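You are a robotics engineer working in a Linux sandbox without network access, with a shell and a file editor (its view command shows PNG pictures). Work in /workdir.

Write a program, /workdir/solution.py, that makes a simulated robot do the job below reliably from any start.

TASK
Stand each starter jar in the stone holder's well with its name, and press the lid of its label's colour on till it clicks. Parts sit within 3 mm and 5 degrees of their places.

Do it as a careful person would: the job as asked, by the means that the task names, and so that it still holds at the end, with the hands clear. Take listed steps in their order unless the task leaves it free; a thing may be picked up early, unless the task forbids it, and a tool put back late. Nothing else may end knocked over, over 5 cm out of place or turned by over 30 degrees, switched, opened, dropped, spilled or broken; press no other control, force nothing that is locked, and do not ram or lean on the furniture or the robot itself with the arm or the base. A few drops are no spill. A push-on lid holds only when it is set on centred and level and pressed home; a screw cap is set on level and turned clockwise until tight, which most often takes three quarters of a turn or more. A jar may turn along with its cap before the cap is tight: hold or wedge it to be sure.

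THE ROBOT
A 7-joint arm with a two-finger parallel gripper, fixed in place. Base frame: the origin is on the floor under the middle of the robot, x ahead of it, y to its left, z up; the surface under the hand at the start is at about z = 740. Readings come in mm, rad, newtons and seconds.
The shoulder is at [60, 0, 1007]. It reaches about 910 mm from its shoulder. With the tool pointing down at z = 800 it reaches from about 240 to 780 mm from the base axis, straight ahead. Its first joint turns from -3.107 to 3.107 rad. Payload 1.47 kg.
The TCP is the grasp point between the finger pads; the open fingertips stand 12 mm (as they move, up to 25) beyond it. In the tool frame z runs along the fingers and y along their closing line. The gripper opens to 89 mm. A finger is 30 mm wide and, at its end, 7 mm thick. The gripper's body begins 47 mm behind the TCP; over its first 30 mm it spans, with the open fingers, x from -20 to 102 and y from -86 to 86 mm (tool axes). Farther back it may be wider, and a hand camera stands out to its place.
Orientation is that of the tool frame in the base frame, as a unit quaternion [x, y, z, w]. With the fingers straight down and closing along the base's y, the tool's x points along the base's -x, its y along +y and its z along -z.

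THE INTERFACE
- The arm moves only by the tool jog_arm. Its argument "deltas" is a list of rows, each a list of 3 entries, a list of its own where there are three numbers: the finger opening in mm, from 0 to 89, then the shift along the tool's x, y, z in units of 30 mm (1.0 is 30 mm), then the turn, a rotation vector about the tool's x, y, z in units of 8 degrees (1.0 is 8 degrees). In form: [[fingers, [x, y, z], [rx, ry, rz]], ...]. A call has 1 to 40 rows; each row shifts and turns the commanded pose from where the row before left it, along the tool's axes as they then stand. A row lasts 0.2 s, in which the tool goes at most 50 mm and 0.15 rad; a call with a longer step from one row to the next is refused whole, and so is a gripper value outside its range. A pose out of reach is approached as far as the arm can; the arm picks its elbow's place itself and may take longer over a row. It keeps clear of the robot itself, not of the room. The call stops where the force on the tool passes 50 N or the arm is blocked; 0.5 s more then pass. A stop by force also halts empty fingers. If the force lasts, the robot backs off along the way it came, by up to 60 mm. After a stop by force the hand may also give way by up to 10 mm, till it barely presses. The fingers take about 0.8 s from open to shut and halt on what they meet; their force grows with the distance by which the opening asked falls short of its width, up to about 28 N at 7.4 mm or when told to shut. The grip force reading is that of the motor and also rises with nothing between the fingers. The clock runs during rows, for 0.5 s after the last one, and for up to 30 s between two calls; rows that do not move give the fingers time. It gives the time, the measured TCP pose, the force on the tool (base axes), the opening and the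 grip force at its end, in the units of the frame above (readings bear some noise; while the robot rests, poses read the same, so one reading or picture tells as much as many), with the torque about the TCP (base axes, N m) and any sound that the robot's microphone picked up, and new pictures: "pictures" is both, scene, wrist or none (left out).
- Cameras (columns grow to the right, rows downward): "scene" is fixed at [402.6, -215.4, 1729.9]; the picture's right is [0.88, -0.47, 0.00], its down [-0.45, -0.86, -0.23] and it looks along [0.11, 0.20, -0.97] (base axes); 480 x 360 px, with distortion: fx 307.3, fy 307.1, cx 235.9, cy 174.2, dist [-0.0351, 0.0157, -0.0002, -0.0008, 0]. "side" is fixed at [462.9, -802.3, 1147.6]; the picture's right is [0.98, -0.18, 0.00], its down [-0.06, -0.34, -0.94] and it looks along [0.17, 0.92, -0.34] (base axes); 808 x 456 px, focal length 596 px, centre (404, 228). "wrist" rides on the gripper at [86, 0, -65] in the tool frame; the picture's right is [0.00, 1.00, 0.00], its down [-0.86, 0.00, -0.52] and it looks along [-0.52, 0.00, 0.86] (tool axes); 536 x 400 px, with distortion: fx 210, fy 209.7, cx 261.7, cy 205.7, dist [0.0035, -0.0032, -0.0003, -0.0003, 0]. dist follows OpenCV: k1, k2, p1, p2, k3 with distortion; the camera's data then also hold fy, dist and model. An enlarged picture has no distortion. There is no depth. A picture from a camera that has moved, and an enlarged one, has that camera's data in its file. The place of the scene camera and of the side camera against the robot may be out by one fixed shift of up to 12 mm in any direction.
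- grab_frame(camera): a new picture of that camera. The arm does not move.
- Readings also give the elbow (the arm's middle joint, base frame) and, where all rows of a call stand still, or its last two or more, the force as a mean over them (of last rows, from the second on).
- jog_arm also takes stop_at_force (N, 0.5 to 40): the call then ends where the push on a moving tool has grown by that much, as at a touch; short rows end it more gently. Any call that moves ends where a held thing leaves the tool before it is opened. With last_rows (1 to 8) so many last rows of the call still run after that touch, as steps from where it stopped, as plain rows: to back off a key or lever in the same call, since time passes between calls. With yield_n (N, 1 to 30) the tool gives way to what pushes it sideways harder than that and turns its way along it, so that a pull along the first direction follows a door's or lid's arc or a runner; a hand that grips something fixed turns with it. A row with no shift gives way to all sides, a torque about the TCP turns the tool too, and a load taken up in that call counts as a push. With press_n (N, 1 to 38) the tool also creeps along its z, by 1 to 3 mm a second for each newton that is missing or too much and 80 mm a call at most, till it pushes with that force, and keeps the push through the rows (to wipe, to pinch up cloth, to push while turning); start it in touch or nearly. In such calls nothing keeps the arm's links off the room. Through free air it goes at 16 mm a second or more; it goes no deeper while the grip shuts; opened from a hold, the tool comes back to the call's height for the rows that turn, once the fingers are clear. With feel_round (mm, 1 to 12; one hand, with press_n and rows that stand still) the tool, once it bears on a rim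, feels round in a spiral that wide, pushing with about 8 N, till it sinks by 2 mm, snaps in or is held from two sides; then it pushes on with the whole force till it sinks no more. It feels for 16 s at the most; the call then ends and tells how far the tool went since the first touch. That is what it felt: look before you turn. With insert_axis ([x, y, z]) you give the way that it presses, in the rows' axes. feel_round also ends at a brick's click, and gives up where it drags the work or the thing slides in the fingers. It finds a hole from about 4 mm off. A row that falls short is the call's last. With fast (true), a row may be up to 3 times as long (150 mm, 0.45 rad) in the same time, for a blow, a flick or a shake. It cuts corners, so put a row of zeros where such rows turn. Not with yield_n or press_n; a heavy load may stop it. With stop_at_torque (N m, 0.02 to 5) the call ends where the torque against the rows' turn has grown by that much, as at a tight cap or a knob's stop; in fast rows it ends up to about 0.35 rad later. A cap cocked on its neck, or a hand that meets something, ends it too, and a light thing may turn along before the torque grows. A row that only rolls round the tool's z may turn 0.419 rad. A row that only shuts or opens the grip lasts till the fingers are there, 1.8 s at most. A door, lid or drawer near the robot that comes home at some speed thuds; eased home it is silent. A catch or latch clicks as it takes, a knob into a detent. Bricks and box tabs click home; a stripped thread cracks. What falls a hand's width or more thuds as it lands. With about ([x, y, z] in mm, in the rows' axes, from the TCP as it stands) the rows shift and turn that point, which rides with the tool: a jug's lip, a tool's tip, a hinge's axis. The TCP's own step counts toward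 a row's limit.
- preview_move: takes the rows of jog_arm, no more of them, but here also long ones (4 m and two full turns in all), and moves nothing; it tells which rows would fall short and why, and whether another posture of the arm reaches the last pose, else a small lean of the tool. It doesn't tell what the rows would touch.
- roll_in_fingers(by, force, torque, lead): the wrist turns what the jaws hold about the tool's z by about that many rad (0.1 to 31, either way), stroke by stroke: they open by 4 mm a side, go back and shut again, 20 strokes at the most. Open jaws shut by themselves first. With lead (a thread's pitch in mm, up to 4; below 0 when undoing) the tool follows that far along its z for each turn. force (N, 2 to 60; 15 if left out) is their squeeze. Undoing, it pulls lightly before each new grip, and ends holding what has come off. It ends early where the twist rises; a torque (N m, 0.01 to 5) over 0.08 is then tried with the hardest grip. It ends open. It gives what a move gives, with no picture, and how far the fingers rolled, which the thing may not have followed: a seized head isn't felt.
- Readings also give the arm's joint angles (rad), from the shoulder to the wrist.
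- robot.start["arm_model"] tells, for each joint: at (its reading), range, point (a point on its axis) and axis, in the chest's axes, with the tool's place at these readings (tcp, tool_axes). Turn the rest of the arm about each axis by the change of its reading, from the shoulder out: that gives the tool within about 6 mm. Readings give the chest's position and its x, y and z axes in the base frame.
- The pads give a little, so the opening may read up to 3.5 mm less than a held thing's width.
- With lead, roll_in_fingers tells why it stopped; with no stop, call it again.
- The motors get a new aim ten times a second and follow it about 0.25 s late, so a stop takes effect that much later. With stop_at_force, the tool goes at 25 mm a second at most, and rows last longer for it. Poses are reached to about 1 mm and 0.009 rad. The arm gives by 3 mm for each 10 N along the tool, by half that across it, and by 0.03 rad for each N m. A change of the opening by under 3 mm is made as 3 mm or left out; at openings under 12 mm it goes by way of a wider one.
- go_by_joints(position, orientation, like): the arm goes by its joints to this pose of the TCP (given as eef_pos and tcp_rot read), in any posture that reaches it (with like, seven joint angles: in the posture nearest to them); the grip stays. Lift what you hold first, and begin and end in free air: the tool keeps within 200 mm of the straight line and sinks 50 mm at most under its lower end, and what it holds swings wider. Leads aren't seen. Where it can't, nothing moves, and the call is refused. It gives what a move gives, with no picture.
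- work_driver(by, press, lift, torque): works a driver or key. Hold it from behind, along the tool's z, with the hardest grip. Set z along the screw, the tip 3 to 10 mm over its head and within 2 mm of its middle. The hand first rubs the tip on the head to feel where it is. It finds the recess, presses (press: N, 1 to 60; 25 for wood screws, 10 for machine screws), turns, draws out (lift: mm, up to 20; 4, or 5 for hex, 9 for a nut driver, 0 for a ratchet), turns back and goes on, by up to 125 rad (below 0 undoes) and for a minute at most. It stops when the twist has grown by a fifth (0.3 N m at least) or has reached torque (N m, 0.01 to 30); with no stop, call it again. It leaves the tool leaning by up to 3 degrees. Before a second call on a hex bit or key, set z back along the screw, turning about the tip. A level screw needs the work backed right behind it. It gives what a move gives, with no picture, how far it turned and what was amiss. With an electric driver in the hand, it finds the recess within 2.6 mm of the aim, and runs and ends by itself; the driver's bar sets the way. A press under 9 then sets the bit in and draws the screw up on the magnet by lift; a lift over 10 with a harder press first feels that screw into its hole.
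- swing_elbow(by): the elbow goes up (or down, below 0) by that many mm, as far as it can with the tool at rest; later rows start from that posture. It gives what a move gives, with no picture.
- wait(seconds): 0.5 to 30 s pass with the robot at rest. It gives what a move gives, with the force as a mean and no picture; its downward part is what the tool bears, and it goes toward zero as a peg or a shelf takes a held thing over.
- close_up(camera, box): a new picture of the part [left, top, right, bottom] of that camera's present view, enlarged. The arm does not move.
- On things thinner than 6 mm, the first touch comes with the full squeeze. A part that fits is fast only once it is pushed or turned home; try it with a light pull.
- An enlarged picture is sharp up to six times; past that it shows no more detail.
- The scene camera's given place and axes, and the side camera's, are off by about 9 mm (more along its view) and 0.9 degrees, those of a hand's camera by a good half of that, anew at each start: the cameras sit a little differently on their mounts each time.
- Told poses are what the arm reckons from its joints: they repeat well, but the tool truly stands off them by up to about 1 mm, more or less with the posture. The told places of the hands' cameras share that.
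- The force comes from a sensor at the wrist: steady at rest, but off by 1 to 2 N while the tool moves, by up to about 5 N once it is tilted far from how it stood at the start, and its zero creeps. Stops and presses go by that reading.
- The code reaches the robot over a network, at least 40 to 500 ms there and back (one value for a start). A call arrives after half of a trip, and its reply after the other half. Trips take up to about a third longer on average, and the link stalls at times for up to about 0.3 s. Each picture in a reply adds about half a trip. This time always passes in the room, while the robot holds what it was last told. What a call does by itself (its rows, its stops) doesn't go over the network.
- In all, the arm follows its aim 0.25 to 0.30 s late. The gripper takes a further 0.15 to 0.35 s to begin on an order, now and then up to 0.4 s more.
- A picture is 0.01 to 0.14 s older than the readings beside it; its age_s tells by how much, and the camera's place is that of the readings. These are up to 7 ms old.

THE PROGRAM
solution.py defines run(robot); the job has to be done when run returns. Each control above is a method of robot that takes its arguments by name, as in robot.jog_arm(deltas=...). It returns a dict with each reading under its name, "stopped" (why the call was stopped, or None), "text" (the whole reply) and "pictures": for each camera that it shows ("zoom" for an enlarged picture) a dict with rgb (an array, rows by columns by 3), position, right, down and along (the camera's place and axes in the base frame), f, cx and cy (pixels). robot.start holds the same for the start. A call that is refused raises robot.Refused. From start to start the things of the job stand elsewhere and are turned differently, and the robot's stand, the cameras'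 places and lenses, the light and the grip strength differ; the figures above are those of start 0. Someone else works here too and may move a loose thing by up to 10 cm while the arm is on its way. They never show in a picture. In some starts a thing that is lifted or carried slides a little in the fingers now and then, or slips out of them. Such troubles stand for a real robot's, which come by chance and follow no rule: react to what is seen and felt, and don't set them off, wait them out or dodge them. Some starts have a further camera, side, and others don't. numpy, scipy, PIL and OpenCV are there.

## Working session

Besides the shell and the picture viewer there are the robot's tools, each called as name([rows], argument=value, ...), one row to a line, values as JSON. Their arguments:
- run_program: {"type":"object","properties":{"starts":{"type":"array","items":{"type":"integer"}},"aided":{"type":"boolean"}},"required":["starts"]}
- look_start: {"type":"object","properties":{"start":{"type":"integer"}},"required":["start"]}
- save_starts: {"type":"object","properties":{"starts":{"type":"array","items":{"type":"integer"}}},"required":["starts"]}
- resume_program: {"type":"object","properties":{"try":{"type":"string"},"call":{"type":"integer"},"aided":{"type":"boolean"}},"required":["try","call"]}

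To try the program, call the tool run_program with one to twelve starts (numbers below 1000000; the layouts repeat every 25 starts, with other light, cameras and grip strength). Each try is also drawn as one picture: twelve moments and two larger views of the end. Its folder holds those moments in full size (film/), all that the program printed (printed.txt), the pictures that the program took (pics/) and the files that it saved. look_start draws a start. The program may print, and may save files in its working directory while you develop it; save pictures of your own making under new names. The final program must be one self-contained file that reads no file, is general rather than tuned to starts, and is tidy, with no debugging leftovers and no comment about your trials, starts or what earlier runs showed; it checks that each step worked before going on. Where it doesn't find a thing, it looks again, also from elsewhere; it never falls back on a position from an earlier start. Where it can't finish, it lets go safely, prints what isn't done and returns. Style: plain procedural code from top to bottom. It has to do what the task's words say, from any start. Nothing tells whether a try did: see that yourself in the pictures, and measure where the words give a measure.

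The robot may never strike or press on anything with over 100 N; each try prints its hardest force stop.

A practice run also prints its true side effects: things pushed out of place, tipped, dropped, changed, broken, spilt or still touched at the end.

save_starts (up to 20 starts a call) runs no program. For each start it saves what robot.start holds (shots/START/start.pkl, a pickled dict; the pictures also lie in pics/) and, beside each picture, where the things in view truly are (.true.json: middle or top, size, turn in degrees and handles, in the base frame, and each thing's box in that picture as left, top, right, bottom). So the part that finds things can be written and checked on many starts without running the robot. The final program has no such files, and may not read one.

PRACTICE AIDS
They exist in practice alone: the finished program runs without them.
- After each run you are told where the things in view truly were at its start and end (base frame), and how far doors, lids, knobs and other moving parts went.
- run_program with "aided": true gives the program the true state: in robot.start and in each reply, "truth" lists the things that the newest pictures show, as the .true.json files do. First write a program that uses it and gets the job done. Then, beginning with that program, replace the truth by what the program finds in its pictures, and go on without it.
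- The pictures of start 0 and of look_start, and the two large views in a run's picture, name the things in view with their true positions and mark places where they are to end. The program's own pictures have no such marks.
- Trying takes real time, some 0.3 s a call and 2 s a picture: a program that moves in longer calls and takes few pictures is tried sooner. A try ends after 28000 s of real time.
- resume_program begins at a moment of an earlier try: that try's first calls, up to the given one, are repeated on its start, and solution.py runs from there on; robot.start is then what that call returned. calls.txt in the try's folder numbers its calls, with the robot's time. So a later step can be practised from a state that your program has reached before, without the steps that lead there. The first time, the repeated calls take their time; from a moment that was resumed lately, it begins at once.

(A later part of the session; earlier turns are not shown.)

```bash
cd /workdir && cat src/d_task.py
```

```text
# ---------------------------------------------------------------- finding things

def survey_pose(job, azimuth, radius, height, lean):
    place = SHOULDER + radius * level(np.radians(azimuth))
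    return np.array([place[0], place[1], job.table + height, np.radians(azimuth), np.radians(lean)])


def survey_views(job, attempt):
    """Pictures of the whole table; later attempts look from other places and more closely."""
    size, views = np.array(job.lens["rgb"].shape[1::-1]), []
    for station in SURVEY_STATIONS[attempt]:
        if job.holder is None:
            move(job, survey_pose(job, *station))
        else:
            travel(job, survey_pose(job, *station))
        views.append(make_view(job, job.robot.grab_frame(camera="wrist")["pictures"]["wrist"]))
        for corner in itertools.product((0, 0.45), (0, 0.3)) if attempt else ():
            views.append(enlarge(job, (*size * corner, *size * np.add(corner, 0.55))))
    return views


def look_at_holder(job, turn, lean, distance):
    """A picture of the whole holder, from as near the pose asked as the arm gets."""
    pose = np.r_[0, 0, 0, bearing(job.holder) + turn, lean]
    pose[:3] = job.holder[:3] - tool_axes(pose) @ (CAMERA_PLACE + distance * CAMERA_AXES[:, 2])
    easy = SHOULDER + 480 * level(bearing(job.holder))
    while np.linalg.norm(easy - pose[:3]) > 15:
        if reach_left(pose) > 15 and room(job, pose, hand_points(WIDE_OPEN)) > 30:
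            break
        pose = shifted(pose, 15 * unit(easy - pose[:3]))
    travel(job, pose)
    corners = holder_corners(job.holder)
    return look(job, np.vstack([corners, corners + 70 * UP]))


def find_holder(job, views):
    """Measures the holder, and on it the camera's mount, unless it is known and has stayed in place."""
    holder, slots = spot_holder(views, job.table + HOLDER_SIZE[2])
    if holder is None:
        return
    if job.calibrated and np.linalg.norm(label_middles(holder) - label_middles(job.holder), axis=1).max() < 12:
        return
    job.holder, job.slots = holder, slots
    balance_colours(job, views)
    calibrate(job, views)
    job.leaflet = spot_leaflet(job, views)
    views += [look_at_holder(job, *side) for side in ((-1.5, 0.0, 290), (0.0, 0.45, 250), (1.5, 0.0, 290))]
    job.calibrated = calibrate(job, views) > 0.25
    for thing in job.things.values():
        if thing.placed:
            thing.base = seat_of(job, thing)


def find_parts(job, views):
    """Updates the poses of the loose jars and lids that the views show; a lost one may have fallen over."""
    jars = spot_jars(job, views)
    for (kind, colour), thing in job.things.items():
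        if thing.placed:
            continue
        score, base = spot_lid(job, views, colour) if kind == "lid" else (float(colour in jars), jars.get(colour))
        axis = UP
        if thing.setbacks or thing.base is None and score < GOOD_LIKENESS[kind]:
            upright = [0 if base is None else LIKENESS[kind](view, view.loose[colour], base, UP) for view in views]
            fallen = spot_fallen(job, views, thing)
            if fallen[0] > best_views(upright, 3) + 0.6 / (1 + thing.setbacks):
                score, base, axis = fallen
        if score > (0.8 if thing.base is not None else GOOD_LIKENESS[kind]):
            thing.base, thing.axis = base, axis


def survey(job):
    """Looks over the table until the holder, the leaflet and the parts that are missing are found."""
    job.grip = WIDE_OPEN
    first = survey_pose(job, *SURVEY_STATIONS[0][0])
    if job.holder is not None:
        try:
            move(job, *find_route(job, first))
        except Setback:
            move(job, np.r_[job.pose[:2], first[2], job.pose[3:]])
    take_posture(job, first)
    for attempt in range(len(SURVEY_STATIONS)):
        views = survey_views(job, attempt)
        find_holder(job, views)
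        if job.calibrated:
            leaflet = spot_leaflet(job, views)
            job.leaflet = job.leaflet if leaflet is None else leaflet
            for view in views:
                mark_loose(job, view)
            job.table_views = views
            find_parts(job, views)
            if job.leaflet is not None and all(t.base is not None or t.given_up for t in job.things.values()):
                break
    if not job.calibrated:
        raise Setback("the holder can't be made out")
    job.in_doubt = False


def is_settled(job, thing):
    """Whether the thing stands flat on ground of a known height."""
    gap = middle_of(thing)[2] - HEIGHT[thing.kind] / 2 - ground(job, thing.kind, thing.base[None])[0]
    on_jar = thing.kind == "lid" and thing.base[2] > job.holder[2] + 20
    return abs(thing.axis[2]) > 0.998 and abs(gap) < 2 and not on_jar


def measure_resting(job, view, thing):
    """Refines the pose of a thing that is not held. Returns how well the view shows it there, or 0.

    A jar that lies on its side shows too few edges for that; it keeps its pose and counts as unsure.
    """
    if is_settled(job, thing):
        return measure(view, thing, np.eye(3), (3, 3, 0.4), dough=2)
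    if thing.kind == "lid" or thing.axis[2] > 0.85:
        return measure(view, thing, np.eye(3), (4, 4, 4), (0.1, 0.1, 0.1))
    return 0.5


def locate(job, thing):
    """Finds the thing from the present pose, at or near where it was. Returns whether it did."""
    view = look(job, box_round(thing, 22))
    mask, settled = view.masks[thing.colour], is_settled(job, thing)
    if measure_resting(job, view, thing) < SURE_SHARE[thing.kind]:
        if settled:
            bases = square_round(job, thing.kind, thing.base, 16, 1)
            score, thing.base, thing.axis = *peak(bases, LIKENESS[thing.kind](view, mask, bases, UP)), UP
        else:
            axes = np.repeat([thing.axis, *(level(angle) for angle in np.radians(range(0, 360, 10)))], 2, axis=0)
            start = np.tile(middle_of(thing), (len(axes), 1)), axes
            score, thing.base, thing.axis = search_pose(job, [view], [mask], thing, *start, 0.2)
        if score < GOOD_LIKENESS[thing.kind] or not measure_resting(job, view, thing):
            return False
    if thing.kind == "lid":
        tell_sides(view, thing)
    elif settled:
        mark_loose(job, view)
        colour, lead = band_colour([view], thing.base)
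        return colour == thing.colour or lead < 0.3
    return True


def measure_held(job):
    """Measures how the held part lies in the fingers, in which it may have slid or tipped.

    Returns the picture, which also shows what is under the part, or None if the part can't be made out.
    """
    thing = job.held
    under = np.r_[thing.base[:2], job.holder[2]] + CORNERS * [75, 75, 0]
    view = look(job, np.vstack([box_round(thing, 12), under]))
    doubts = view.tool, (3, 2, 3), (0.004, 0.06, 0)
    agreed = measure(view, thing, *doubts)
    if agreed < SURE_SHARE[thing.kind]:
        steps = np.array(list(itertools.product(np.arange(-18, 19, 2.0), np.arange(-14, 27, 2.0),
                                                np.radians(np.arange(-30, 31, 5.0)))))
        turns = Rotation.from_rotvec(steps[:, 2:] * view.tool[:, 1])
        bases = view.tcp + turns.apply(thing.base - view.tcp) + steps[:, :2] @ view.tool[:, ::2].T
        axes = turns.apply(thing.axis)
        scores = LIKENESS[thing.kind](view, view.masks[thing.colour], bases, axes)
        best = np.argmax(scores - 0.004 * np.linalg.norm(steps * [1, 1, 50], axis=1))
        slid = SimpleNamespace(**vars(thing) | {"base": bases[best], "axis": axes[best]})
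        if measure(view, slid, *doubts) > agreed:
            thing.base, thing.axis = slid.base, slid.axis
        elif not agreed:
            return None
    thing.base_in_hand, thing.axis_in_hand = (thing.base - view.tcp) @ view.tool, thing.axis @ view.tool
    return view


# ---------------------------------------------------------------- choosing poses

def upright_lean(axis_in_hand):
    """The lean of the hand at which a thing that lies so in the fingers is upright."""
    return np.arctan2(axis_in_hand[0], -axis_in_hand[2])


def resting_pitch(lean, slack=1e-3):
    """The most upright pitch at which a thing of this upright lean can be set down."""
    return next(pitch for pitch in (0, np.pi / 2, -np.pi / 2, np.pi)
                if LEAST_LEAN - slack <= wrapped(lean - pitch) <= MOST_LEAN + slack)


def grasp_pose(job, kind, base, axis, heading, lean):
    """The hand's pose that has a jar or lid of this pose between the finger pads."""
    pose = np.r_[base + JAR_GRASP_HEIGHT * axis, heading, lean]
    tool, tip = tool_axes(pose), tip_length(2 * RADIUS[kind])
    if kind == "lid":
        face = axis if axis @ tool[:, 2] < 0 else -axis
        slope = upright_lean(face @ tool)
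        nip = np.array([-13 * np.clip(slope / np.radians(40), -1, 1), 0.0, tip])
        depth = 2.5 + (FINGER_HALF - abs(nip[0])) * abs(np.sin(slope))
        pose[:3] = base + axis * HEIGHT["lid"] / 2 + face * (depth - HEIGHT["lid"] / 2) - tool @ nip
    pose[2] = max(pose[2], job.table + 2.5 + tip * np.cos(lean) + FINGER_HALF * abs(np.sin(lean)))
    return pose


def worth_of(job, pose, opening, rise, apart_from):
    """How good a pose is, in mm, for its room, its reach and its roll; below 0 it won't do."""
    reach = min(reach_left(pose), reach_left(shifted(pose, rise * UP)))
    if reach < 4:
        return -np.inf
    gap = room(job, pose, hand_points(opening), apart_from)
    return min(gap, 6 + (gap - 6) / 2, 14) + min(reach, 14) / 4 - 4.5 - abs(pose[3] - bearing(pose))


def headings_for(base, axis):
    if abs(axis[2]) > 0.975:
        return bearing(base) + np.radians(np.arange(-120, 121, 10))
    return [bearing(base) + wrapped(np.arctan2(axis[1], axis[0]) + back - bearing(base)) for back in (0, np.pi)]


def best_seating(job, thing, lean):
    """The worth and the heading of the best pose of this lean for holding the thing at its seat."""
    seat, pair = seat_of(job, thing), (thing, job.things["jar", thing.colour])
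    return max((worth_of(job, grasp_pose(job, thing.kind, seat, UP, heading, lean), RELEASE_OPENING, 60, pair), heading)
               for heading in headings_for(seat, UP))


def choose_grasp(job, thing, base, axis):
    """The grasp that gets the thing furthest. Returns its rank, pose and opening, or None.

    Rank 0 goes straight to the seat; 1 to 3 let the thing be set down upright, on its side or upside down.
    """
    seating = {step: best_seating(job, thing, np.radians(5 * step))[0] for step in range(5)}
    ranks = [[], [], [], []]
    for heading, lean in itertools.product(headings_for(base, axis), np.linspace(LEAST_LEAN, MOST_LEAN, 20)):
        pose = grasp_pose(job, thing.kind, base, axis, heading, lean)
        upright = upright_lean(axis @ tool_axes(pose))
        ease = seating.get(round(np.degrees(upright) / 5), -1)
        if ease > 0:
            ranks[0].append((pose, ease))
        ranks[1 + round(abs(resting_pitch(upright)) / (np.pi / 2))].append((pose, 0))
    for rank, poses in enumerate(ranks):
        options = [(worth + ease - 14 * abs(pose[4]) + opening / 4, pose, opening)
                   for (pose, ease), opening in itertools.product(poses, (78.0, 66.0))
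                   if (worth := worth_of(job, pose, opening, 100, [thing])) > 0]
        if options:
            return rank, *max(options, key=lambda option: option[0])[1:]
    return None


def pose_for_held(job, base, heading):
    """The hand's pose that has the held thing upright with its underside at base."""
    pose = np.r_[base, heading, upright_lean(job.held.axis_in_hand)]
    return shifted(pose, -tool_axes(pose) @ job.held.base_in_hand)


def resting_pose(job, spot, heading):
    """The hand's pose that has the held thing resting on the spot, as upright as it can be."""
    lean = upright_lean(job.held.axis_in_hand)
    pose = np.r_[spot, heading, np.clip(wrapped(lean - resting_pitch(lean, 0.14)), LEAST_LEAN, MOST_LEAN)]
    points = load_points(job) @ tool_axes(pose).T
    return shifted(pose, -np.r_[points[:, :2].mean(0), points[:, 2].min()])


def free_spot(job):
    """A bare spot of the table and a heading for setting the held thing down, so that it is easy to take again."""
    thing, options = job.held, []
    wanted = round(abs(resting_pitch(upright_lean(thing.axis_in_hand), 0.14)) / (np.pi / 2))
    ring = np.array([60 * level(angle) for angle in np.radians(np.arange(0, 360, 30))])
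    spots = [np.r_[(SHOULDER + radius * level(azimuth))[:2], job.table]
             for radius in range(380, 661, 35) for azimuth in np.radians(np.arange(-50, 36, 4))]
    for spot in sorted(spots, key=lambda place: np.linalg.norm(place - thing.base)):
        bare = sum(sample(view, view.masks["wood"], spot + ring) for view in job.table_views)
        if bare.min() == 0 or clearance(job, spot[None] + 8 * UP)[0] < 80:
            continue
        for heading in sorted(bearing(spot) + np.radians(np.arange(-75, 76, 25)), key=lambda h: abs(h - job.pose[3])):
            pose = resting_pose(job, spot, heading)
            if worth_of(job, pose, 78.0, 100, [thing]) > 4:
                tool = tool_axes(pose)
                grasp = choose_grasp(job, thing, pose[:3] + tool @ thing.base_in_hand, tool @ thing.axis_in_hand)
                options.append((4 if grasp is None else grasp[0], len(options), spot, heading))
                break
        if options and (options[-1][0] <= wanted or len(options) > 15):
            break
    if not options:
        raise Setback("there is no free spot on the table")
    return min(options)[2:]


# ---------------------------------------------------------------- taking and setting down

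def look_pose(job, grasp):
    """A pose straight over the grasp, with the fingers clear of everything."""
    pose = shifted(grasp, 80 * UP)
    while room(job, pose, hand_points(job.grip)) < 17 and pose[2] < grasp[2] + 160:
        pose = shifted(pose, 10 * UP)
    return pose


def look_over(job, thing):
    """Moves over the thing and measures it there. Returns the rank and the pose of the grasp for it."""
    for _ in range(4):
        grasp = choose_grasp(job, thing, thing.base, thing.axis)
        if grasp is None:
            raise Setback(f"there is no room to take the {title(thing)}")
        rank, pose, job.grip = grasp
        middle, axis = middle_of(thing), thing.axis
        travel(job, look_pose(job, pose))
        if not locate(job, thing):
            thing.base = None
            raise Setback(f"the {title(thing)} is not where it was")
        if np.linalg.norm(middle_of(thing) - middle) < 7 and thing.axis @ axis > 0.99:
            return rank, grasp_pose(job, thing.kind, thing.base, thing.axis, *pose[3:])
    raise Setback(f"the pictures of the {title(thing)} do not agree")


def pick_up(job, thing, grasp):
    """Lowers the open fingers round the thing and, if it is still there, takes it and lifts it a little."""
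    middle, opening = middle_of(thing), job.grip
    move(job, np.r_[grasp[:2], job.pose[2], grasp[3:]])
    if feel_to(job, 5, grasp):
        move(job, shifted(job.pose, UP))
    view = look(job, box_round(thing, 10))
    in_place = measure_resting(job, view, thing) and np.linalg.norm(middle_of(thing) - middle) < 5
    if job.pose[2] > grasp[2] + 5 or not in_place:
        let_go(job, opening)
        raise Setback(f"the fingers did not get round the {title(thing)}")
    set_fingers(job, 0)
    if abs(job.reading["opening"] - 2 * RADIUS[thing.kind]) > 4:
        let_go(job, opening)
        raise Setback(f"the fingers did not close on the {title(thing)}")
    job.held = thing
    thing.base_in_hand = (thing.base - view.tcp) @ view.tool * [1, 0, 1]
    thing.axis_in_hand = unit(thing.axis @ view.tool * [1, 0, 1])
    move(job, shifted(job.pose, 10 * UP))


def set_down(job):
    """Puts the held thing on a free spot of the table."""
    thing = job.held
    spot, heading = free_spot(job)
    travel(job, resting_pose(job, spot + (CARRY_HEIGHT[thing.kind] + 2) * UP, heading))
    if thing.kind == "lid" or thing.axis @ job.axes[:, 2] < -0.4:
        measure_held(job)
    if not feel_to(job, 3, resting_pose(job, spot + 15 * UP, heading), resting_pose(job, spot - 20 * UP, heading)):
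        raise Setback(f"the {title(thing)} did not meet the table")
    middle, thing.axis = come_to_rest(job, thing.kind, middle_of(thing), thing.axis)
    thing.base = middle - thing.axis * HEIGHT[thing.kind] / 2
    let_go(job, 78)


# ---------------------------------------------------------------- seating jars and lids

def look_at_held(job):
    view = measure_held(job)
    if view is None:
        raise Setback(f"the {title(job.held)} can't be made out in the fingers")
    return view


def line_up(job, target):
    """Brings the held thing upright with its underside at the target. Returns the miss that is left."""
    thing = job.held
    for step in range(6):
        error = target - thing.base
        pitch = np.arcsin(thing.axis @ level(job.pose[3]))
        if step == 5 or np.linalg.norm(error[:2]) < 0.6 and abs(error[2]) < 2 and abs(pitch) < np.radians(1.2):
            return error * [1, 1, 0]
        move(job, shifted(job.pose, error) if abs(pitch) < np.radians(0.8) else pose_for_held(job, target, job.pose[3]))
        look_at_held(job)


def carry_over(job, rim):
    """Carries the held thing to a little over the middle of the rim that it is to enter."""
    lean = upright_lean(job.held.axis_in_hand)
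    worth, heading = best_seating(job, job.held, lean)
    if worth < -1 or not -0.2 < lean < 0.45:
        raise Setback(f"the {title(job.held)} can't reach its seat as it is held")
    travel(job, pose_for_held(job, rim + 18 * UP, heading))


def measure_rim(job, view):
    """The middle of the rim, of a well or of a jar, that the held thing is to enter."""
    holder, jar = measure_holder(job, view), job.things["jar", job.held.colour]
    if holder is not None:
        well = on_holder(holder, [slot_x(job.slots.index(jar.colour)), WELL_OFFSET, 0])
        if jar is job.held:
            return well
        jar.base = well - WELL_DEPTH * UP
    if jar is not job.held and (measure(view, jar, np.eye(3), (1, 1, 0.4), dough=0.5) or holder is not None):
        return jar.base + HEIGHT["jar"] * UP
    job.calibrated = False
    raise Setback("the holder is not where it was")


def lower_into(job, rim, depth):
    """Lowers the held thing through the rim until it rests on its seat, this far below.

    If it meets the rim, it is lifted, measured again and tried a little to one side or the other.
    """
    thing = job.held
    for offset in SEATING_OFFSETS:
        carry_over(job, rim)
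        rim = measure_rim(job, look_at_held(job))
        miss = line_up(job, rim + 4 * UP + turned(job.pose[3]) @ np.r_[offset, 0])
        over = shifted(job.pose, miss - UP)
        if feel_to(job, 4, over, shifted(over, -(depth + 12) * UP)) and thing.base[2] < rim[2] - depth + 6:
            return
    raise Setback(f"the {title(thing)} does not go onto its seat")


def press_down(job, force):
    """Presses straight down: the aim lies a little toward the robot, since the arm gives outward."""
    aim = unit(-UP - 0.25 * level(bearing(job.pose)))
    stand_still(job, 8, press_n=force, insert_axis=(job.axes.T @ aim).tolist())


def press_on_top(job, lid):
    """Presses on the middle of the lid with the shut fingers."""
    corner = job.axes @ [-FINGER_HALF * np.clip(job.pose[4] / 0.05, -1, 1), 0, tip_length(0)]
    set_fingers(job, 0)
    move(job, np.r_[lid.base + (HEIGHT["lid"] + 14) * UP - corner, job.pose[3:]])
    if feel_to(job, 4, shifted(job.pose, -20 * UP)):
        press_down(job, 36)
    move(job, shifted(job.pose, 40 * UP))
    set_fingers(job, RELEASE_OPENING)


def is_seated(job, thing):
    return np.linalg.norm(thing.base - seat_of(job, thing)) < 3.5 and thing.axis[2] > np.cos(np.radians(5))


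def release_on_seat(job):
    thing = job.held
    thing.base, thing.axis = np.r_[thing.base[:2], seat_of(job, thing)[2]], UP
    let_go(job, RELEASE_OPENING)


def confirm_seated(job, thing):
    if not (locate(job, thing) and is_seated(job, thing)):
        thing.base = None
        raise Setback(f"the {title(thing)} has not stayed on its seat")
    thing.placed = True


def seat_jar(job, jar):
    lower_into(job, well_top(job, jar.colour), WELL_DEPTH)
    release_on_seat(job)
    confirm_seated(job, jar)


def seat_lid(job, lid):
    clicks = job.clicks
    lower_into(job, job.things["jar", lid.colour].base + HEIGHT["jar"] * UP, HEIGHT["jar"] - LID_SEAT)
    press_down(job, 25)
    release_on_seat(job)
    if job.clicks == clicks:
        press_on_top(job, lid)
    if job.clicks == clicks:
        raise Setback(f"the {title(lid)} did not click")
    confirm_seated(job, lid)


# ---------------------------------------------------------------- the job

def try_lid(job, lid, grasp):
    """Tries a lid that is found on its jar with a light pull; it is fast if the jar comes along."""
    tare = borne_weight(job)
    pick_up(job, lid, grasp)
    if borne_weight(job) - tare < JAR_WEIGHT / 2 + LID_WEIGHT:
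        seat_lid(job, lid)
    else:
        feel_to(job, 4, shifted(job.pose, -20 * UP))
        release_on_seat(job)
        confirm_seated(job, lid)


def advance(job, thing):
    """Takes the thing to its seat or, if it lies badly, to where it is easier to take."""
    rank, grasp = look_over(job, thing)
    if not is_seated(job, thing):
        pick_up(job, thing, grasp)
        if rank > 0:
            set_down(job)
        elif thing.kind == "jar":
            seat_jar(job, thing)
        else:
            seat_lid(job, thing)
    elif thing.kind == "lid":
        try_lid(job, thing, grasp)
    else:
        thing.placed = True


def finish(job, thing):
    """Works on the thing until it is in its place, with a fresh look after each setback."""
    for _ in range(12):
        try:
            if job.held is not None:
                set_down(job)
            if job.in_doubt or thing.base is None:
                survey(job)
            if thing.base is None:
                break
            advance(job, thing)
        except (Setback, job.robot.Refused) as trouble:
            print(f"Looking again: {trouble}.")
            job.in_doubt, thing.setbacks = True, thing.setbacks + 1
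        if thing.placed:
            return
    thing.given_up = True


def check_work(job):
    """Looks at the holder; what is not seen on its seat counts as loose again."""
    job.grip = WIDE_OPEN
    unseen = {key for key, thing in job.things.items() if thing.placed}
    for side in ((0.0, 0.45, 280), (-1.2, 0.1, 300), (1.2, 0.1, 300)):
        view = look_at_holder(job, *side)
        for (kind, colour), thing in job.things.items():
            if LIKENESS[kind](view, view.masks[colour], seat_of(job, thing), UP) > GOOD_LIKENESS[kind]:
                unseen -= {(kind, colour), ("jar", colour)}
        if not unseen:
            return
    for key in unseen:
        job.things[key].placed, job.things[key].base = False, None


def withdraw(job):
    """Lowers what is still held onto whatever is under it, and takes the hand away."""
    if job.held is not None:
        feel_to(job, 3, np.r_[job.pose[:2], job.table, job.pose[3:]])
        let_go(job, 78)
    move(job, np.r_[job.pose[:2], max(job.pose[2], job.table + 220), job.pose[3:]], survey_pose(job, *REST_STATION))


def run(robot):
    job = SimpleNamespace(robot=robot, lens=robot.start["pictures"]["wrist"], mount=np.zeros(6), gains=np.ones(3),
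                          calibrated=False, in_doubt=True, table=740.0, holder=None, slots=COLOURS, leaflet=None,
                          grip=WIDE_OPEN, held=None, clicks=0)
    job.things = {(kind, colour): SimpleNamespace(kind=kind, colour=colour, base=None, axis=UP, placed=False,
                                                  given_up=False, setbacks=0, dough=DOUGH_HEIGHT)
                  for kind in ("lid", "jar") for colour in COLOURS}
    take_reading(job, robot.start)
    try:
        for _ in range(3):
            for kind, colour in itertools.product(("jar", "lid"), COLOURS):
                thing = job.things[kind, colour]
                if not thing.placed and not thing.given_up and (kind == "jar" or job.things["jar", colour].placed):
                    finish(job, thing)
            if not job.calibrated or job.held is not None:
                break
            done = sum(thing.placed for thing in job.things.values())
            check_work(job)
            if done == sum(thing.placed for thing in job.things.values()):
                break
    except (Setback, robot.Refused) as trouble:
        print(f"Stopping: {trouble}.")
    try:
        withdraw(job)
    except (Setback, robot.Refused) as trouble:
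        print(f"The hand could not be taken away: {trouble}.")
    undone = [title(thing) for thing in job.things.values() if not thing.placed]
    print("Not in place: " + ", ".join(undone) + "." if undone else "All jars stand in their wells with their lids on.")
```

```bash
cd /workdir && cat src/z_dev.py x_lay.py; ls runs/021_start8; cat runs/021_start8/dev.txt | cut -c1-220 | head -120
```

```text
# ================= development logging (not part of the final program)
import pickle as _pk, sys as _sys, traceback as _tb, time as _time
np.set_printoptions(precision=1, suppress=True, linewidth=200)
_LOG = open('dev.txt', 'w'); _J = {}; _REC = []; _HOOK = []
def _p(*a):
    print(*a, file=_LOG, flush=True)
_SKIP = ('t','eef_pos','tcp_rot','ft_force','mean force','ft_torque','opening','grasp_force','joint angles','elbow','chest position','chest axes',"joints allow a turn about the tool's z of")
class _Proxy:
    def __init__(s, r): s._r = r; s.start = r.start; s.n = 0; s.truth = {}; s.Refused = r.Refused; s.pic=0
    def __getattr__(s, name):
        f = getattr(s._r, name)
        def call(**k):
            for h in _HOOK: h(name, k)
            s.n += 1
            r = f(**k)
            for t in r.get('truth') or []:
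                o = s.truth.get(t['name']); h = _J.get('job') and _J['job'].held
                if h and _tname(h) == t['name']: t['held'] = True
                if o and 'centre' in t and 'held' not in t and (np.linalg.norm(np.subtract(t['centre'], o['centre'])) > 1.9 or abs(t.get('tilt', 0) - o.get('tilt', 0)) > 6):
                    _p(f"   {'..' if 'held' in o else '!!'} #{s.n} TRUTH {t['name']} {o['centre']} -> {t['centre']} tilt {t.get('tilt')}")
                s.truth[t['name']] = t
            if r.get('pictures') and 'job' in _J:
                j = _J['job']
                _REC.append(dict(what='pic', n=s.n, truth=r.get('truth'), mount=j.mount.copy(), gains=j.gains.copy(), holder=j.holder, leaflet=j.leaflet, table=j.table, things={k: dict(vars(t)) for k, t in j.things.items()}))
            if 'eef_pos' in r:
                extra = [l for l in r['text'].split('\n') if l.split(':')[0] not in _SKIP]
                opts = ''.join(f' {a[:4]}{b}' for a, b in k.items() if a in ('stop_at_force', 'press_n', 'feel_round'))
                _p(f"#{s.n} t{r['t']} {name[:3]}{len(k.get('deltas', []))}{opts} p{r['eef_pos']} F{r.get('mean force') or r['ft_force']} w{r['opening']} q{np.round(r['joint angles'], 1)}", ' | '.join(extra).replace('the force on the tool changed by as much as was asked', 'TOUCH').replace("; the commanded pose now lies on the row's line, as far along as the tool got", '')[:300])
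            return r
        return call
def _tname(t): return t.colour + ' lid' if t.kind == 'lid' else GRAINS[t.colour] + ' starter jar'
def _err(thing, base=None, axis=None):
    tr = _J['r'].truth.get(_tname(thing))
    if base is None: base, axis = thing.base, thing.axis
    return f"err{base + axis * HEIGHT[thing.kind] / 2 - tr['centre']} tt{tr['tilt']}" if tr and base is not None else ''
_measure, _fit = measure, fit_outline
def fit_outline(*a):
    r = _fit(*a); _J['fit'] = r[1]; return r
def measure(view, thing, *a, **k):
    before = (thing.base.copy(), thing.axis.copy(), thing.dough)
    ok = _measure(view, thing, *a, **k)
    _p(f"   #{_J['r'].n} meas {title(thing)} {ok > 0} {np.round(_J['fit'] * 100).astype(int)} base{thing.base} hand{(thing.base - view.tcp) @ view.tool} ax{thing.axis * 57.3} d{thing.dough:.2f} {_err(thing)}")
    _REC.append(dict(what='meas', n=_J['r'].n, kind=thing.kind, colour=thing.colour, before=before, after=(thing.base.copy(), thing.axis.copy(), thing.dough), ok=ok, a=a, k=k))
    return ok
def _wrap(name, show):
    f = globals()[name]
    def g(*a, **k):
        t = _time.process_time(); r = f(*a, **k); t = _time.process_time() - t
        _p('   ' + name, show(a, r), f'({t:.1f}s)' if t > 2 else ''); return r
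    globals()[name] = g
_take = take_reading
def take_reading(job, reading):
    _J['job'] = job; _take(job, reading)
_deg = np.array([1, 1, 1, 57.3, 57.3])
_wrap('calibrate', lambda a, r: f"{r:.2f} {a[0].mount * [1, 1, 1, 1e3, 1e3, 1e3]} {a[0].holder * [1, 1, 1, 57.3]} g{a[0].gains * 100}")
_wrap('spot_jars', lambda a, r: ' '.join(f"{c}{b}{_err(a[0].things['jar', c], b, UP)}" for c, b in r.items()))
_wrap('spot_lid', lambda a, r: f"{a[2]} {r[0]:.2f} {r[1]} {_err(a[0].things['lid', a[2]], r[1], UP) if r[1] is not None else ''}")
_wrap('spot_fallen', lambda a, r: f"{title(a[2])} {r[0]:.2f} {r[1]} {r[2] * 57.3} {_err(a[2], r[1], r[2]) if r[1] is not None else ''}")
_wrap('spot_leaflet', lambda a, r: None if r is None else r * [1, 1, 57.3])
_wrap('choose_grasp', lambda a, r: f"{title(a[1])} " + (f"rank{r[0]} {r[1] * _deg} {r[2]}" if r else 'None'))
_wrap('measure_holder', lambda a, r: f"{None if r is None else (r - a[0].holder) * [1, 1, 1, 57.3]} {_J['fit'].reshape(4, 5)[:, :4].sum() / 4:.1f}+{_J['fit'].reshape(4, 5)[:, 4].sum():.1f}")
_wrap('line_up', lambda a, r: r)
_wrap('locate', lambda a, r: r)
_wrap('pick_up', lambda a, r: '')
_wrap('borne_weight', lambda a, r: r)
_wrap('free_spot', lambda a, r: r)
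_wrap('check_work', lambda a, r: sum(t.placed for t in a[0].things.values()))
_wrap('find_route', lambda a, r: ' '.join('%.0f,%.0f,%.0f' % tuple(p[:3]) for i, p in enumerate(r) if i == 0 or (p != r[i - 1]).any()))
_print = print
def print(*a, **k):
    if 'file' not in k: _p('>>>>', *a)
    if 'file' not in k and str(a[0]).startswith('Looking again'):
        _J['again'] = _J.get('again', 0) + 1
        if _J['again'] > _J.get('limit', 5): _print(*a); raise RuntimeError('dev guard')
    _print(*a, **k)
_run = run
def run(robot):
    _J['r'] = _Proxy(robot)
    try: _run(_J['r'])
    except Exception:
        _p(_tb.format_exc()); raise
    finally:
        _pk.dump(_REC, open('rec.pkl', 'wb'))
# dev test: lay the rye jar on its side with the program's own moves and forget it
_J['limit'] = 8
_finish = finish
def finish(job, thing):
    global measure_resting, locate
    if not _J.get('done'):
        _J['done'] = True
        survey(job)
        jar = job.things['jar', 'red']
        look_over(job, jar)
        keep = measure_resting, locate
        measure_resting = locate = lambda *a: 1
        jar.base, jar.axis = jar.base + 100 * UP, -UP
        try:
            rank, grasp = look_over(job, jar); pick_up(job, jar, grasp)
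            jar.base_in_hand = jar.base_in_hand + 18 * jar.axis_in_hand
            set_down(job)
        except Setback as e: _p('>>>> TEST', e)
        measure_resting, locate = keep
        if job.held is None: jar.base, jar.setbacks = None, 1
        job.in_doubt = True
        _p('>>>> TEST set up')
        for t in job.things.values():
            if t is not jar: t.given_up = True
    _finish(job, thing)
calls.txt
dev.txt
film
film.png
pics
printed.txt
rec.pkl
solution.py
#1 t3.3 go_0 p[475.9, -240.5, 1059.4] F[-0.9, -0.7, -0.7] w88.8 q[-0.4 -0.4 -0.1  2.5 -0.1  0.4  0.1] 
#2 t4.2 jog1 p[475.7, -239.4, 1061.1] F[-1.0, -0.4, -0.7] w88.8 q[-0.4 -0.4 -0.1  2.5 -0.1  0.4  0.1] 
#4 t6.7 jog8 p[540.7, -0.2, 1058.2] F[-1.1, 0.0, 0.1] w88.8 q[-0.1 -0.4  0.1  2.5  0.   0.4 -0. ] 
#6 t9.3 jog8 p[474.4, 240.0, 1060.0] F[-0.8, 0.0, 0.7] w88.8 q[ 0.3 -0.4  0.2  2.5  0.2  0.4 -0.1] 
#8 t11.6 jog7 p[422.4, 168.5, 1030.8] F[-0.1, 0.3, 0.2] w88.8 q[ 0.2 -0.4  0.2  2.3  0.1  1.1 -0.1] 
#10 t14.8 jog11 p[424.1, -168.9, 1030.9] F[-0.1, 0.5, -0.4] w88.8 q[-0.2 -0.4 -0.2  2.3 -0.1  1.1  0.1] 
   calibrate 0.74 [ 0.8  2.7 -1.1 -3.8  5.5 -0.6] [ 702.9  -29.7  771.  -103.8] g[ 93.6 100.6 106.8] 
   spot_leaflet [873.8 -65.9  -3.4] 
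   find_route 704,-93,955 
#12 t19.7 jog12 p[703.9, -93.1, 953.2] F[-0.3, 0.2, -0.1] w88.8 q[-0.1  0.7 -0.1  1.1  0.1  1.4  1.4] 
   find_route 676,-29,925 
#14 t24.0 jog16 p[677.1, -28.8, 925.8] F[-0.7, 0.4, 0.1] w88.8 q[-0.2  0.3  0.2  2.  -0.1  0.4  0.1] 
   find_route 710,34,955 
#16 t28.3 jog16 p[710.7, 34.1, 954.8] F[0.2, -0.3, -0.1] w88.8 q[-0.2  0.7  0.4  1.1 -0.3  1.4 -1.3] 
   calibrate 0.82 [ 0.5  3.  -1.  -4.7  5.8 -0.7] [ 702.   -29.5  771.4 -103.8] g[ 93.6 100.6 106.8] 
   spot_leaflet [872.  -63.5  -3.3] 
   spot_jars red[ 516.  -281.   739.4]err[-0.  -0.  -0.6] tt0 green[545.5  33.7 739.4]err[ 0.5 -1.3 -0.6] tt0 yellow[459.6 -51.9 739.4]err[-0.4 -0.9 -0.6] tt0 blue[747.9 259.8 739.4]err[-2.1 -3.2 -0.6] tt0 
   spot_lid red 1.00 [535.5 123.1 739.4] err[ 0.5 -0.9 -0.6] tt0 
   spot_lid yellow 1.00 [604.1 206.9 739.4] err[ 0.1 -0.1 -0.6] tt0 
   spot_lid green 1.00 [ 766.8 -298.4  739.4] err[ 0.8 -2.4 -0.6] tt0 
   spot_lid blue 1.00 [ 674.2 -281.1  739.4] err[ 0.2 -2.1 -0.6] tt0 
   choose_grasp rye jar rank0 [ 516.  -281.   799.4  -31.7    0. ] 78.0 
   find_route 516,-281,879 
#18 t37.9 jog19 p[515.3, -281.0, 879.5] F[-0.1, 0.3, 0.0] w77.9 q[-0.6  0.3  0.   1.9 -0.   0.9 -0. ] 
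   #19 meas rye jar True [100  72  94] base[ 516.4 -282.   739.4] hand[  0.4   0.1 139.9] ax[ 0.   0.  57.3] d50.34 err[ 0.4 -1.  -0.6] tt0
   locate True 
   choose_grasp rye jar rank2 [ 516.4 -282.   779.4  -31.7  -30. ] 78.0 
   find_route 516,-282,879 
#20 t40.8 jog7 p[517.0, -282.0, 880.0] F[0.3, -0.9, -0.3] w77.9 q[-0.6  0.8  0.   1.1 -0.   1.7  0. ] 
#21 t41.7 jog1 p[517.0, -281.9, 879.7] F[0.1, -1.0, -0.4] w77.9 q[-0.6  0.8  0.   1.1 -0.   1.7  0. ] 
#22 t47.6 jog26 stop5 p[515.3, -282.0, 780.5] F[1.0, -1.7, 2.6] w77.9 q[-0.6  0.9  0.   1.2 -0.   1.5  0. ] 
#24 t50.1 jog2 p[515.6, -281.7, 780.6] F[-0.47, -0.64, 4.3] w54.1 q[-0.6  0.9  0.   1.2 -0.   1.5 -0. ] 
#25 t51.1 jog1 p[514.8, -281.4, 788.7] F[0.3, -1.4, -2.3] w54.1 q[-0.6  0.9  0.   1.2 -0.   1.6  0. ] 
   pick_up  
   choose_grasp rye jar rank2 [ 523.8 -246.6  766.7   45.     0. ] 78.0 
   choose_grasp rye jar rank2 [ 554.1 -264.1  766.7   45.     0. ] 78.0 
   choose_grasp rye jar rank1 [ 505.4 -278.3  768.6   41.   -35. ] 78.0 
   free_spot (array([ 491.1, -290.8,  739.4]), np.float64(0.7155849933176751)) 
   find_route 515,-281,829 514,-282,829 514,-282,835 495,-289,835 495,-289,825 491,-291,825 491,-291,815 
#26 t60.4 jog38 p[491.1, -291.0, 814.9] F[-1.1, -1.5, -1.2] w53.5 q[-1.5  0.6  0.6  2.   0.9  1.  -2.4] 
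#27 t63.9 jog18 stop3 p[490.9, -291.2, 768.0] F[-0.9, -1.6, 0.2] w53.5 q[-1.4  0.8  0.5  2.   0.9  0.9 -2.4] stopped in row 14: TOUCH
#28 t65.4 jog2 p[490.9, -291.2, 768.0] F[-1.01, -1.49, 0.55] w77.9 q[-1.4  0.8  0.5  2.   0.9  0.9 -2.4] 
#29 t66.9 jog4 p[490.9, -290.7, 828.2] F[-1.1, -1.5, 0.4] w77.9 q[-1.5  0.6  0.6  2.   0.9  1.  -2.3] 
>>>> TEST set up
   find_route 491,-291,858 489,-284,858 488,-281,872 476,-240,1059 
#30 t71.4 jog17 p[476.4, -240.1, 1059.0] F[-0.8, -0.7, -0.7] w88.8 q[-1.5 -0.7  0.9  2.4  1.   0.7 -0.7] 
#31 t73.6 go_0 p[475.9, -240.3, 1058.5] F[-1.0, -0.7, -0.8] w88.8 q[-0.4 -0.4 -0.1  2.5 -0.1  0.4  0.1] 
   find_route 476,-240,1059 
#32 t74.7 jog1 p[475.6, -239.1, 1060.6] F[-0.7, -0.4, -0.4] w88.8 q[-0.4 -0.4 -0.1  2.5 -0.1  0.4  0.1] 
   find_route 540,0,1059 
#34 t77.7 jog8 p[540.4, 0.0, 1058.8] F[-0.8, -0.5, 0.1] w88.8 q[-0.1 -0.4  0.1  2.5  0.   0.4 -0. ] 
   find_route 476,240,1059 
#36 t80.6 jog8 p[475.2, 239.6, 1059.0] F[-0.8, 0.2, 0.9] w88.8 q[ 0.3 -0.4  0.2  2.5  0.2  0.4 -0.1] 
   find_route 423,169,1029 
#38 t83.1 jog7 p[422.2, 168.6, 1029.0] F[0.0, 0.7, 0.0] w88.8 q[ 0.2 -0.4  0.2  2.3  0.1  1.1 -0.1] 
   find_route 423,-169,1029 
#40 t86.7 jog11 p[422.9, -169.4, 1031.2] F[-0.1, 0.1, -0.3] w88.8 q[-0.2 -0.4 -0.2  2.3 -0.1  1.1  0.1] 
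   spot_leaflet [871.  -63.5  -3.2] 
   spot_jars green[546.4  34.2 739.4]err[ 1.4 -0.8 -0.6] tt0 yellow[459.8 -51.9 739.4]err[-0.2 -0.9 -0.6] tt0 blue[748.  259.8 739.4]err[-2.  -3.2 -0.6] tt0 
   spot_lid red 1.00 [535.8 123.2 739.4] err[ 0.8 -0.8 -0.6] tt0 
   spot_lid yellow 1.00 [605.  206.7 739.4] err[ 1.  -0.3 -0.6] tt0 
   spot_lid green 1.00 [ 766.4 -297.8  739.4] err[ 0.4 -1.8 -0.6] tt0 
   spot_lid blue 0.98 [ 675.  -280.8  739.4] err[ 1.  -1.8 -0.6] tt0 
   spot_fallen rye jar 0.60 [ 467.8 -307.4  766.6] [42.6 38.3  0. ] err[ 8.3 10.  -0.4] tt90 (3.1s)
   choose_grasp rye jar rank1 [ 512.4 -267.3  768.5   42.   -30. ] 78.0 
   find_route 507,-261,860 512,-267,858 512,-267,848 
#42 t96.5 jog15 p[512.4, -266.3, 849.2] F[-0.1, -1.4, -1.4] w77.9 q[-0.1  0.5 -0.3  1.7 -0.4  1.2 -0.9] 
   locate True 
#44 t98.0 jog1 p[517.0, -268.7, 848.8] F[0.0, -1.0, -1.5] w77.9 q[-0.1  0.5 -0.3  1.7 -0.4  1.2 -0.9] 
#45 t102.9 jog21 stop5 p[516.2, -268.6, 768.8] F[0.4, -1.2, -1.3] w77.9 q[-0.1  0.7 -0.3  1.8 -0.4  1.  -0.9] 
#47 t105.3 jog2 p[516.3, -268.6, 769.2] F[0.08, -1.4, -1.55] w53.1 q[-0.1  0.7 -0.3  1.7 -0.4  1.  -0.9] 
#48 t106.4 jog1 p[515.8, -268.6, 779.0] F[0.0, -1.5, -3.5] w53.1 q[-0.1  0.6 -0.3  1.7 -0.4  1.  -0.9] 
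   pick_up  
   choose_grasp rye jar rank0 [ 469.8 -320.1  799.5  -38.     0. ] 78.0 
   free_spot (array([ 469.8, -320.1,  739.4]), np.float64(0.6457718232379019)) 
   find_route 516,-269,829 510,-275,829 510,-275,839 504,-282,839 504,-282,849 492,-295,849 492,-295,858 468,-321,858 468,-321,848 
#49 t115.2 jog37 p[467.9, -320.7, 847.8] F[-1.4, -1.1, -1.2] w53.1 q[-1.   0.5 -0.   2.   1.2  1.2 -2.4] 
   #50 meas rye jar False [41] base[ 469.6 -320.   787.6] hand[-50.4  -1.   31.5] ax[-0.   0.5 57.3] d50.34 err[-0.4 -0.6 15.6] tt180
   #50 meas rye jar True [98] base[ 473.5 -317.7  798.3] hand[-38.9  -0.4  30. ] ax[-4.1 -2.6 57.1] d50.34 err[ 0.6 -0.5 26.2] tt180
#51 t118.4 jog21 stop3 p[469.5, -322.3, 816.3] F[-0.4, -1.7, 0.3] w53.1 q[-1.   0.5 -0.   2.   1.1  1.2 -2.4] stopped in row 11: TOUCH
   .. #52 TRUTH rye starter jar [470.0, -322.0, 782.0] -> [467.0, -323.0, 781.0] tilt 180
#52 t119.9 jog2 p[468.7, -322.1, 816.3] F[-1.11, -1.05, 0.4] w77.5 q[-1.   0.5 -0.   2.   1.1  1.2 -2.4] 
#53 t121.4 jog4 p[468.5, -321.8, 876.7] F[-1.2, -1.1, 0.2] w77.5 q[-1.   0.4 -0.   2.   1.1  1.2 -2.3] 
   choose_grasp rye jar rank0 [ 471.3 -320.5  799.4  -37.9    0. ] 78.0 
   find_route 471,-320,879 
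#54 t126.1 jog16 p[471.5, -321.2, 879.3] F[-0.3, -0.3, 0.1] w77.5 q[-0.5  0.3 -0.2  2.   0.1  0.9 -0.1] 
   #55 meas rye jar False [14 31 14] base[ 471.3 -320.5  739.4] hand[ -0.9   0.1 139.4] ax[-0.  -0.  57.3] d50.34 err[ 4.3  2.5 -0.6] tt180
   #55 meas rye jar True [36 58 47] base[ 464.3 -321.1  739.4] hand[ -6.    4.9 139.4] ax[-0.   0.  57.3] d48.86 err[-2.7  1.9 -0.6] tt180
   locate True 
   choose_grasp rye jar rank0 [ 464.3 -321.1  799.4  -38.5    0. ] 78.0 
   find_route 464,-321,879 
#56 t128.1 jog1 p[464.0, -320.8, 878.6] F[-0.1, 0.3, -0.2] w77.5 q[-0.5  0.3 -0.2  2.   0.1  0.9 -0.1] 
   #57 meas rye jar True [39 56 50] base[ 464.8 -320.9  739.5] hand[ -0.5  -0.3 139.3] ax[-0.   0.  57.3] d48.70 err[-2.2  2.1 -0.5] tt180
   #57 meas rye jar True [36 53 53] base[ 464.7 -321.   739.5] hand[ -0.5  -0.2 139.3] ax[-0.   0.  57.3] d48.75 err[-2.3  2.  -0.5] tt180
   locate True 
#58 t129.3 jog1 p[465.5, -320.8, 879.3] F[-0.2, 0.0, -0.1] w77.5 q[-0.5  0.3 -0.2  2.   0.1  0.9 -0. ] 
#59 t134.0 jog20 stop5 p[464.4, -321.1, 799.4] F[-0.3, 0.1, -0.1] w77.5 q[-0.5  0.4 -0.2  2.   0.1  0.7 -0.1] 
   #60 meas rye jar True [34 67 39] base[ 462.2 -319.1  739.5] hand[-3.4  0.2 59.6] ax[-0.   0.  57.3] d47.44 err[-4.8  3.9 -0.5] tt180
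#61 t136.5 jog2 p[464.6, -320.8, 799.8] F[-0.15, 0.26, -0.11] w53.5 q[-0.5  0.4 -0.2  2.   0.1  0.7 -0.1] 
#62 t137.4 jog1 p[464.0, -320.4, 809.1] F[-0.5, 0.6, -1.8] w53.5 q[-0.5  0.4 -0.2  2.   0.1  0.7 -0.1] 
   pick_up  
   find_route 464,-320,849 746,88,849 
#63 t143.9 jog27 p[747.5, 87.4, 846.0] F[-0.4, 0.1, -2.2] w53.5 q[ 0.1  1.   0.1  1.  -0.1  1.2  0. ] 
   #64 meas rye jar True [14 67 94] base[748.5  86.7 790.2] hand[ 1.  -0.3 55.2] ax[-2.2  0.2 57.3] d47.44 err[-3.  -1.2  4.1] tt179
   measure_holder [ 0.1  0.1  0.2 -0. ] 1.9+2.8 
#65 t145.4 jog1 p[744.3, 86.5, 831.0] F[0.0, 0.1, -1.9] w53.5 q[ 0.1  1.   0.1  0.9 -0.1  1.3  0. ] 
   #66 meas rye jar True [30 83 92] base[744.4  86.8 777.2] hand[ 2.  -0.5 53.5] ax[ 0.1 -0.2 57.3] d47.44 err[-1.5 -0.4  6.2] tt178
#67 t146.6 jog1 p[742.3, 86.6, 829.8] F[-0.2, 0.3, -2.3] w53.5 q[ 0.1  1.   0.1  0.9 -0.1  1.3  0. ] 
   #68 meas rye jar True [20 94 86] base[743.1  86.2 776.9] hand[ 2.7 -0.4 52.2] ax[ 0.4  0.4 57.3] d47.44 err[-0.7 -0.5  6.9] tt178
#69 t147.8 jog1 p[742.1, 88.5, 827.6] F[-0.4, 0.0, -2.1] w53.5 q[ 0.1  1.   0.1  0.9 -0.1  1.3  0. ] 
   #70 meas rye jar True [27 94 86] base[743.2  88.4 776.5] hand[ 2.8 -0.4 51. ] ax[ 1.1 -0.  57.3] d47.44 err[ 0.  -0.6  8.5] tt178
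#71 t148.9 jog1 p[740.7, 86.2, 827.5] F[0.3, 0.2, -1.9] w53.5 q[ 0.1  1.   0.1  1.  -0.1  1.2  0. ] 
   #72 meas rye jar True [27 94 89] base[743.2  86.3 777.4] hand[ 3.1 -0.5 49.7] ax[ 0.7 -0.  57.3] d47.44 err[ 0.7 -0.7  9.4] tt179
#73 t150.1 jog1 p[740.8, 87.3, 825.4] F[-0.3, 0.2, -1.9] w53.5 q[ 0.1  1.   0.1  1.  -0.1  1.2  0. ] 
   #74 meas rye jar True [30 92 86] base[743.1  87.1 775.6] hand[ 3.2 -0.5 49.6] ax[ 0.7  0.4 57.3] d47.44 err[ 0.6 -0.6  9.6] tt179
   line_up [-0.5  0.   0. ] 
#75 t152.4 jog9 stop4 p[740.4, 87.6, 812.1] F[-0.6, 0.1, -1.6] w53.5 q[ 0.1  1.   0.1  1.  -0.1  1.2  0. ] stopped in row 7: TOUCH
   find_route 740,88,839 741,86,839 
#76 t154.3 jog5 p[740.1, 86.1, 839.3] F[-0.4, -0.2, -2.1] w53.5 q[ 0.1  0.9  0.1  1.  -0.1  1.2  0. ] 
   #77 meas rye jar True [30 92 81] base[743.5  86.5 790. ] hand[ 3.5 -0.5 48.5] ax[ 0.2 -0.  57.3] d47.44 err[ 0.6 -0.5 11. ] tt180
```

```bash
cd /workdir && cat t_fall.py; cat lib.py; cat ed.py; ls runs
```

```text
from lib import *
import time
def surveys(run):
    R=Run(run); out=[]; cur=[]
    names={int(l.split()[0]):l.split()[-1] for l in open(R.dir+'/calls.txt') if l.split() and l.split()[0].isdigit()}
    for n in sorted(names):
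        if names[n]=='grab_frame':
            if cur and n-cur[-1]>3 or len(cur)==5: out.append(cur); cur=[]
            cur.append(n)
    out.append(cur); return R,[c for c in out if len(c)==5]
def truth(R,n):
    T={}
    for k in sorted(R.pics):
        if k<=n:
            for t in R.pics[k]['truth'] or []: T[t['name']]=t
    return T
if __name__=='__main__':
  for run in sys.argv[1:]:
    R,ss=surveys(run); seen=set()
    for ns in ss[1:]:
        job=R.job(ns[-1]); views=[S.make_view(job,rp.loadpic(R.map[n])) for n in ns]; T=truth(R,ns[-1])
        for v in views: S.mark_loose(job,v)
        for (kind,c),t in job.things.items():
            if t.placed or t.given_up or t.base is not None: continue
            tr=T[c+' lid' if kind=='lid' else S.GRAINS[c]+' starter jar']
            if (kind,c,tuple(tr['centre'])) in seen: continue
            seen.add((kind,c,tuple(tr['centre'])))
            if kind=='jar':
                b=S.spot_jars(job,views).get(c); up=None if b is None else S.best_views([S.jar_likeness(v,v.loose[c],b,S.UP) for v in views],3)
            else: up,b=S.spot_lid(job,views,c)
            t0=time.time(); f=S.spot_fallen(job,views,t)
            H=S.HEIGHT[kind]/2
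            print(run,ns[0],S.title(t),tr['centre'],tr['tilt'],'| up',up if up is None else round(float(up),2),None if b is None else (b+H*S.UP-tr['centre']).round(),'| fallen %.2f'%f[0],None if f[1] is None else ((f[1]+H*f[2]-tr['centre']).round(),round(np.degrees(np.arccos(f[2][2]))), f[2].round(1)),'%.1fs'%(time.time()-t0))
import importlib.util,os,pickle,sys,numpy as np,cv2
from types import SimpleNamespace as NS
sys.path.insert(0,'/workdir')
import rp
def load():
    src=''.join(open('/workdir/src/'+f).read() for f in('a_head.py','b_see.py','c_move.py','d_task.py'))
    import types; S=types.ModuleType('S'); exec(compile(src,'sol','exec'),S.__dict__); return S
S=load()
np.set_printoptions(precision=2,suppress=True,linewidth=220)
class Run:
    def __init__(s,name):
        s.dir='/workdir/runs/'+name; s.rec=pickle.load(open(s.dir+'/rec.pkl','rb')); s.map=rp.picmap(s.dir)
        s.pics={r['n']:r for r in s.rec if r['what']=='pic'}; s.meas=[r for r in s.rec if r['what']=='meas']
    def job(s,n):
        r=s.pics[n]
        return NS(mount=r['mount'],gains=r['gains'],holder=r['holder'],leaflet=r['leaflet'],table=r['table'],slots=S.COLOURS,held=None,things={k:NS(**t) for k,t in r['things'].items()})
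    def view(s,n): return S.make_view(s.job(n),rp.loadpic(s.map[n]))
def sub(f,a,b):
    p='/workdir/src/'+f; s=open(p).read()
    assert s.count(a)==1,(f,s.count(a),a[:60])
    open(p,'w').write(s.replace(a,b))
def func(f,name,new):
    import re
    p='/workdir/src/'+f; s=open(p).read()
    m=re.search(r'^def '+name+r'\(.*?(?=^\S|\Z)',s[:],re.S|re.M)
    i=s.index('def '+name+'('); rest=re.search(r'\n\n\n(?=\S)|\Z',s[i:])
    j=i+rest.start()
    tail=s[j:]
    if not new.strip(): tail=tail.lstrip('\n')
    open(p,'w').write(s[:i]+new.strip('\n')+(tail if tail or not new.strip() else '\n'))
003_start0
004_start0
004_start6
005_start0
006_start10
006_start3
007_start0
008_start0
009_start1
009_start2
009_start4
009_start5
009_start7
009_start8
010_start1
010_start7
011_start1
011_start11
011_start12
011_start5
011_start7
011_start9
012_start13
012_start14
012_start15
012_start16
012_start17
012_start18
012_start19
012_start20
012_start21
012_start22
012_start23
012_start24
013_start13
013_start14
013_start18
013_start20
013_start21
013_start22
014_start3
014_start4
014_start8
015_start3
015_start4
015_start8
016_start0
016_start10
016_start2
016_start6
017_start0
017_start15
017_start6
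017_start7
018_start0
018_start17
018_start6
018_start7
019_start31
019_start6
019_start7
020_start11
020_start16
020_start6
020_start8
021_start11
021_start16
021_start8
```

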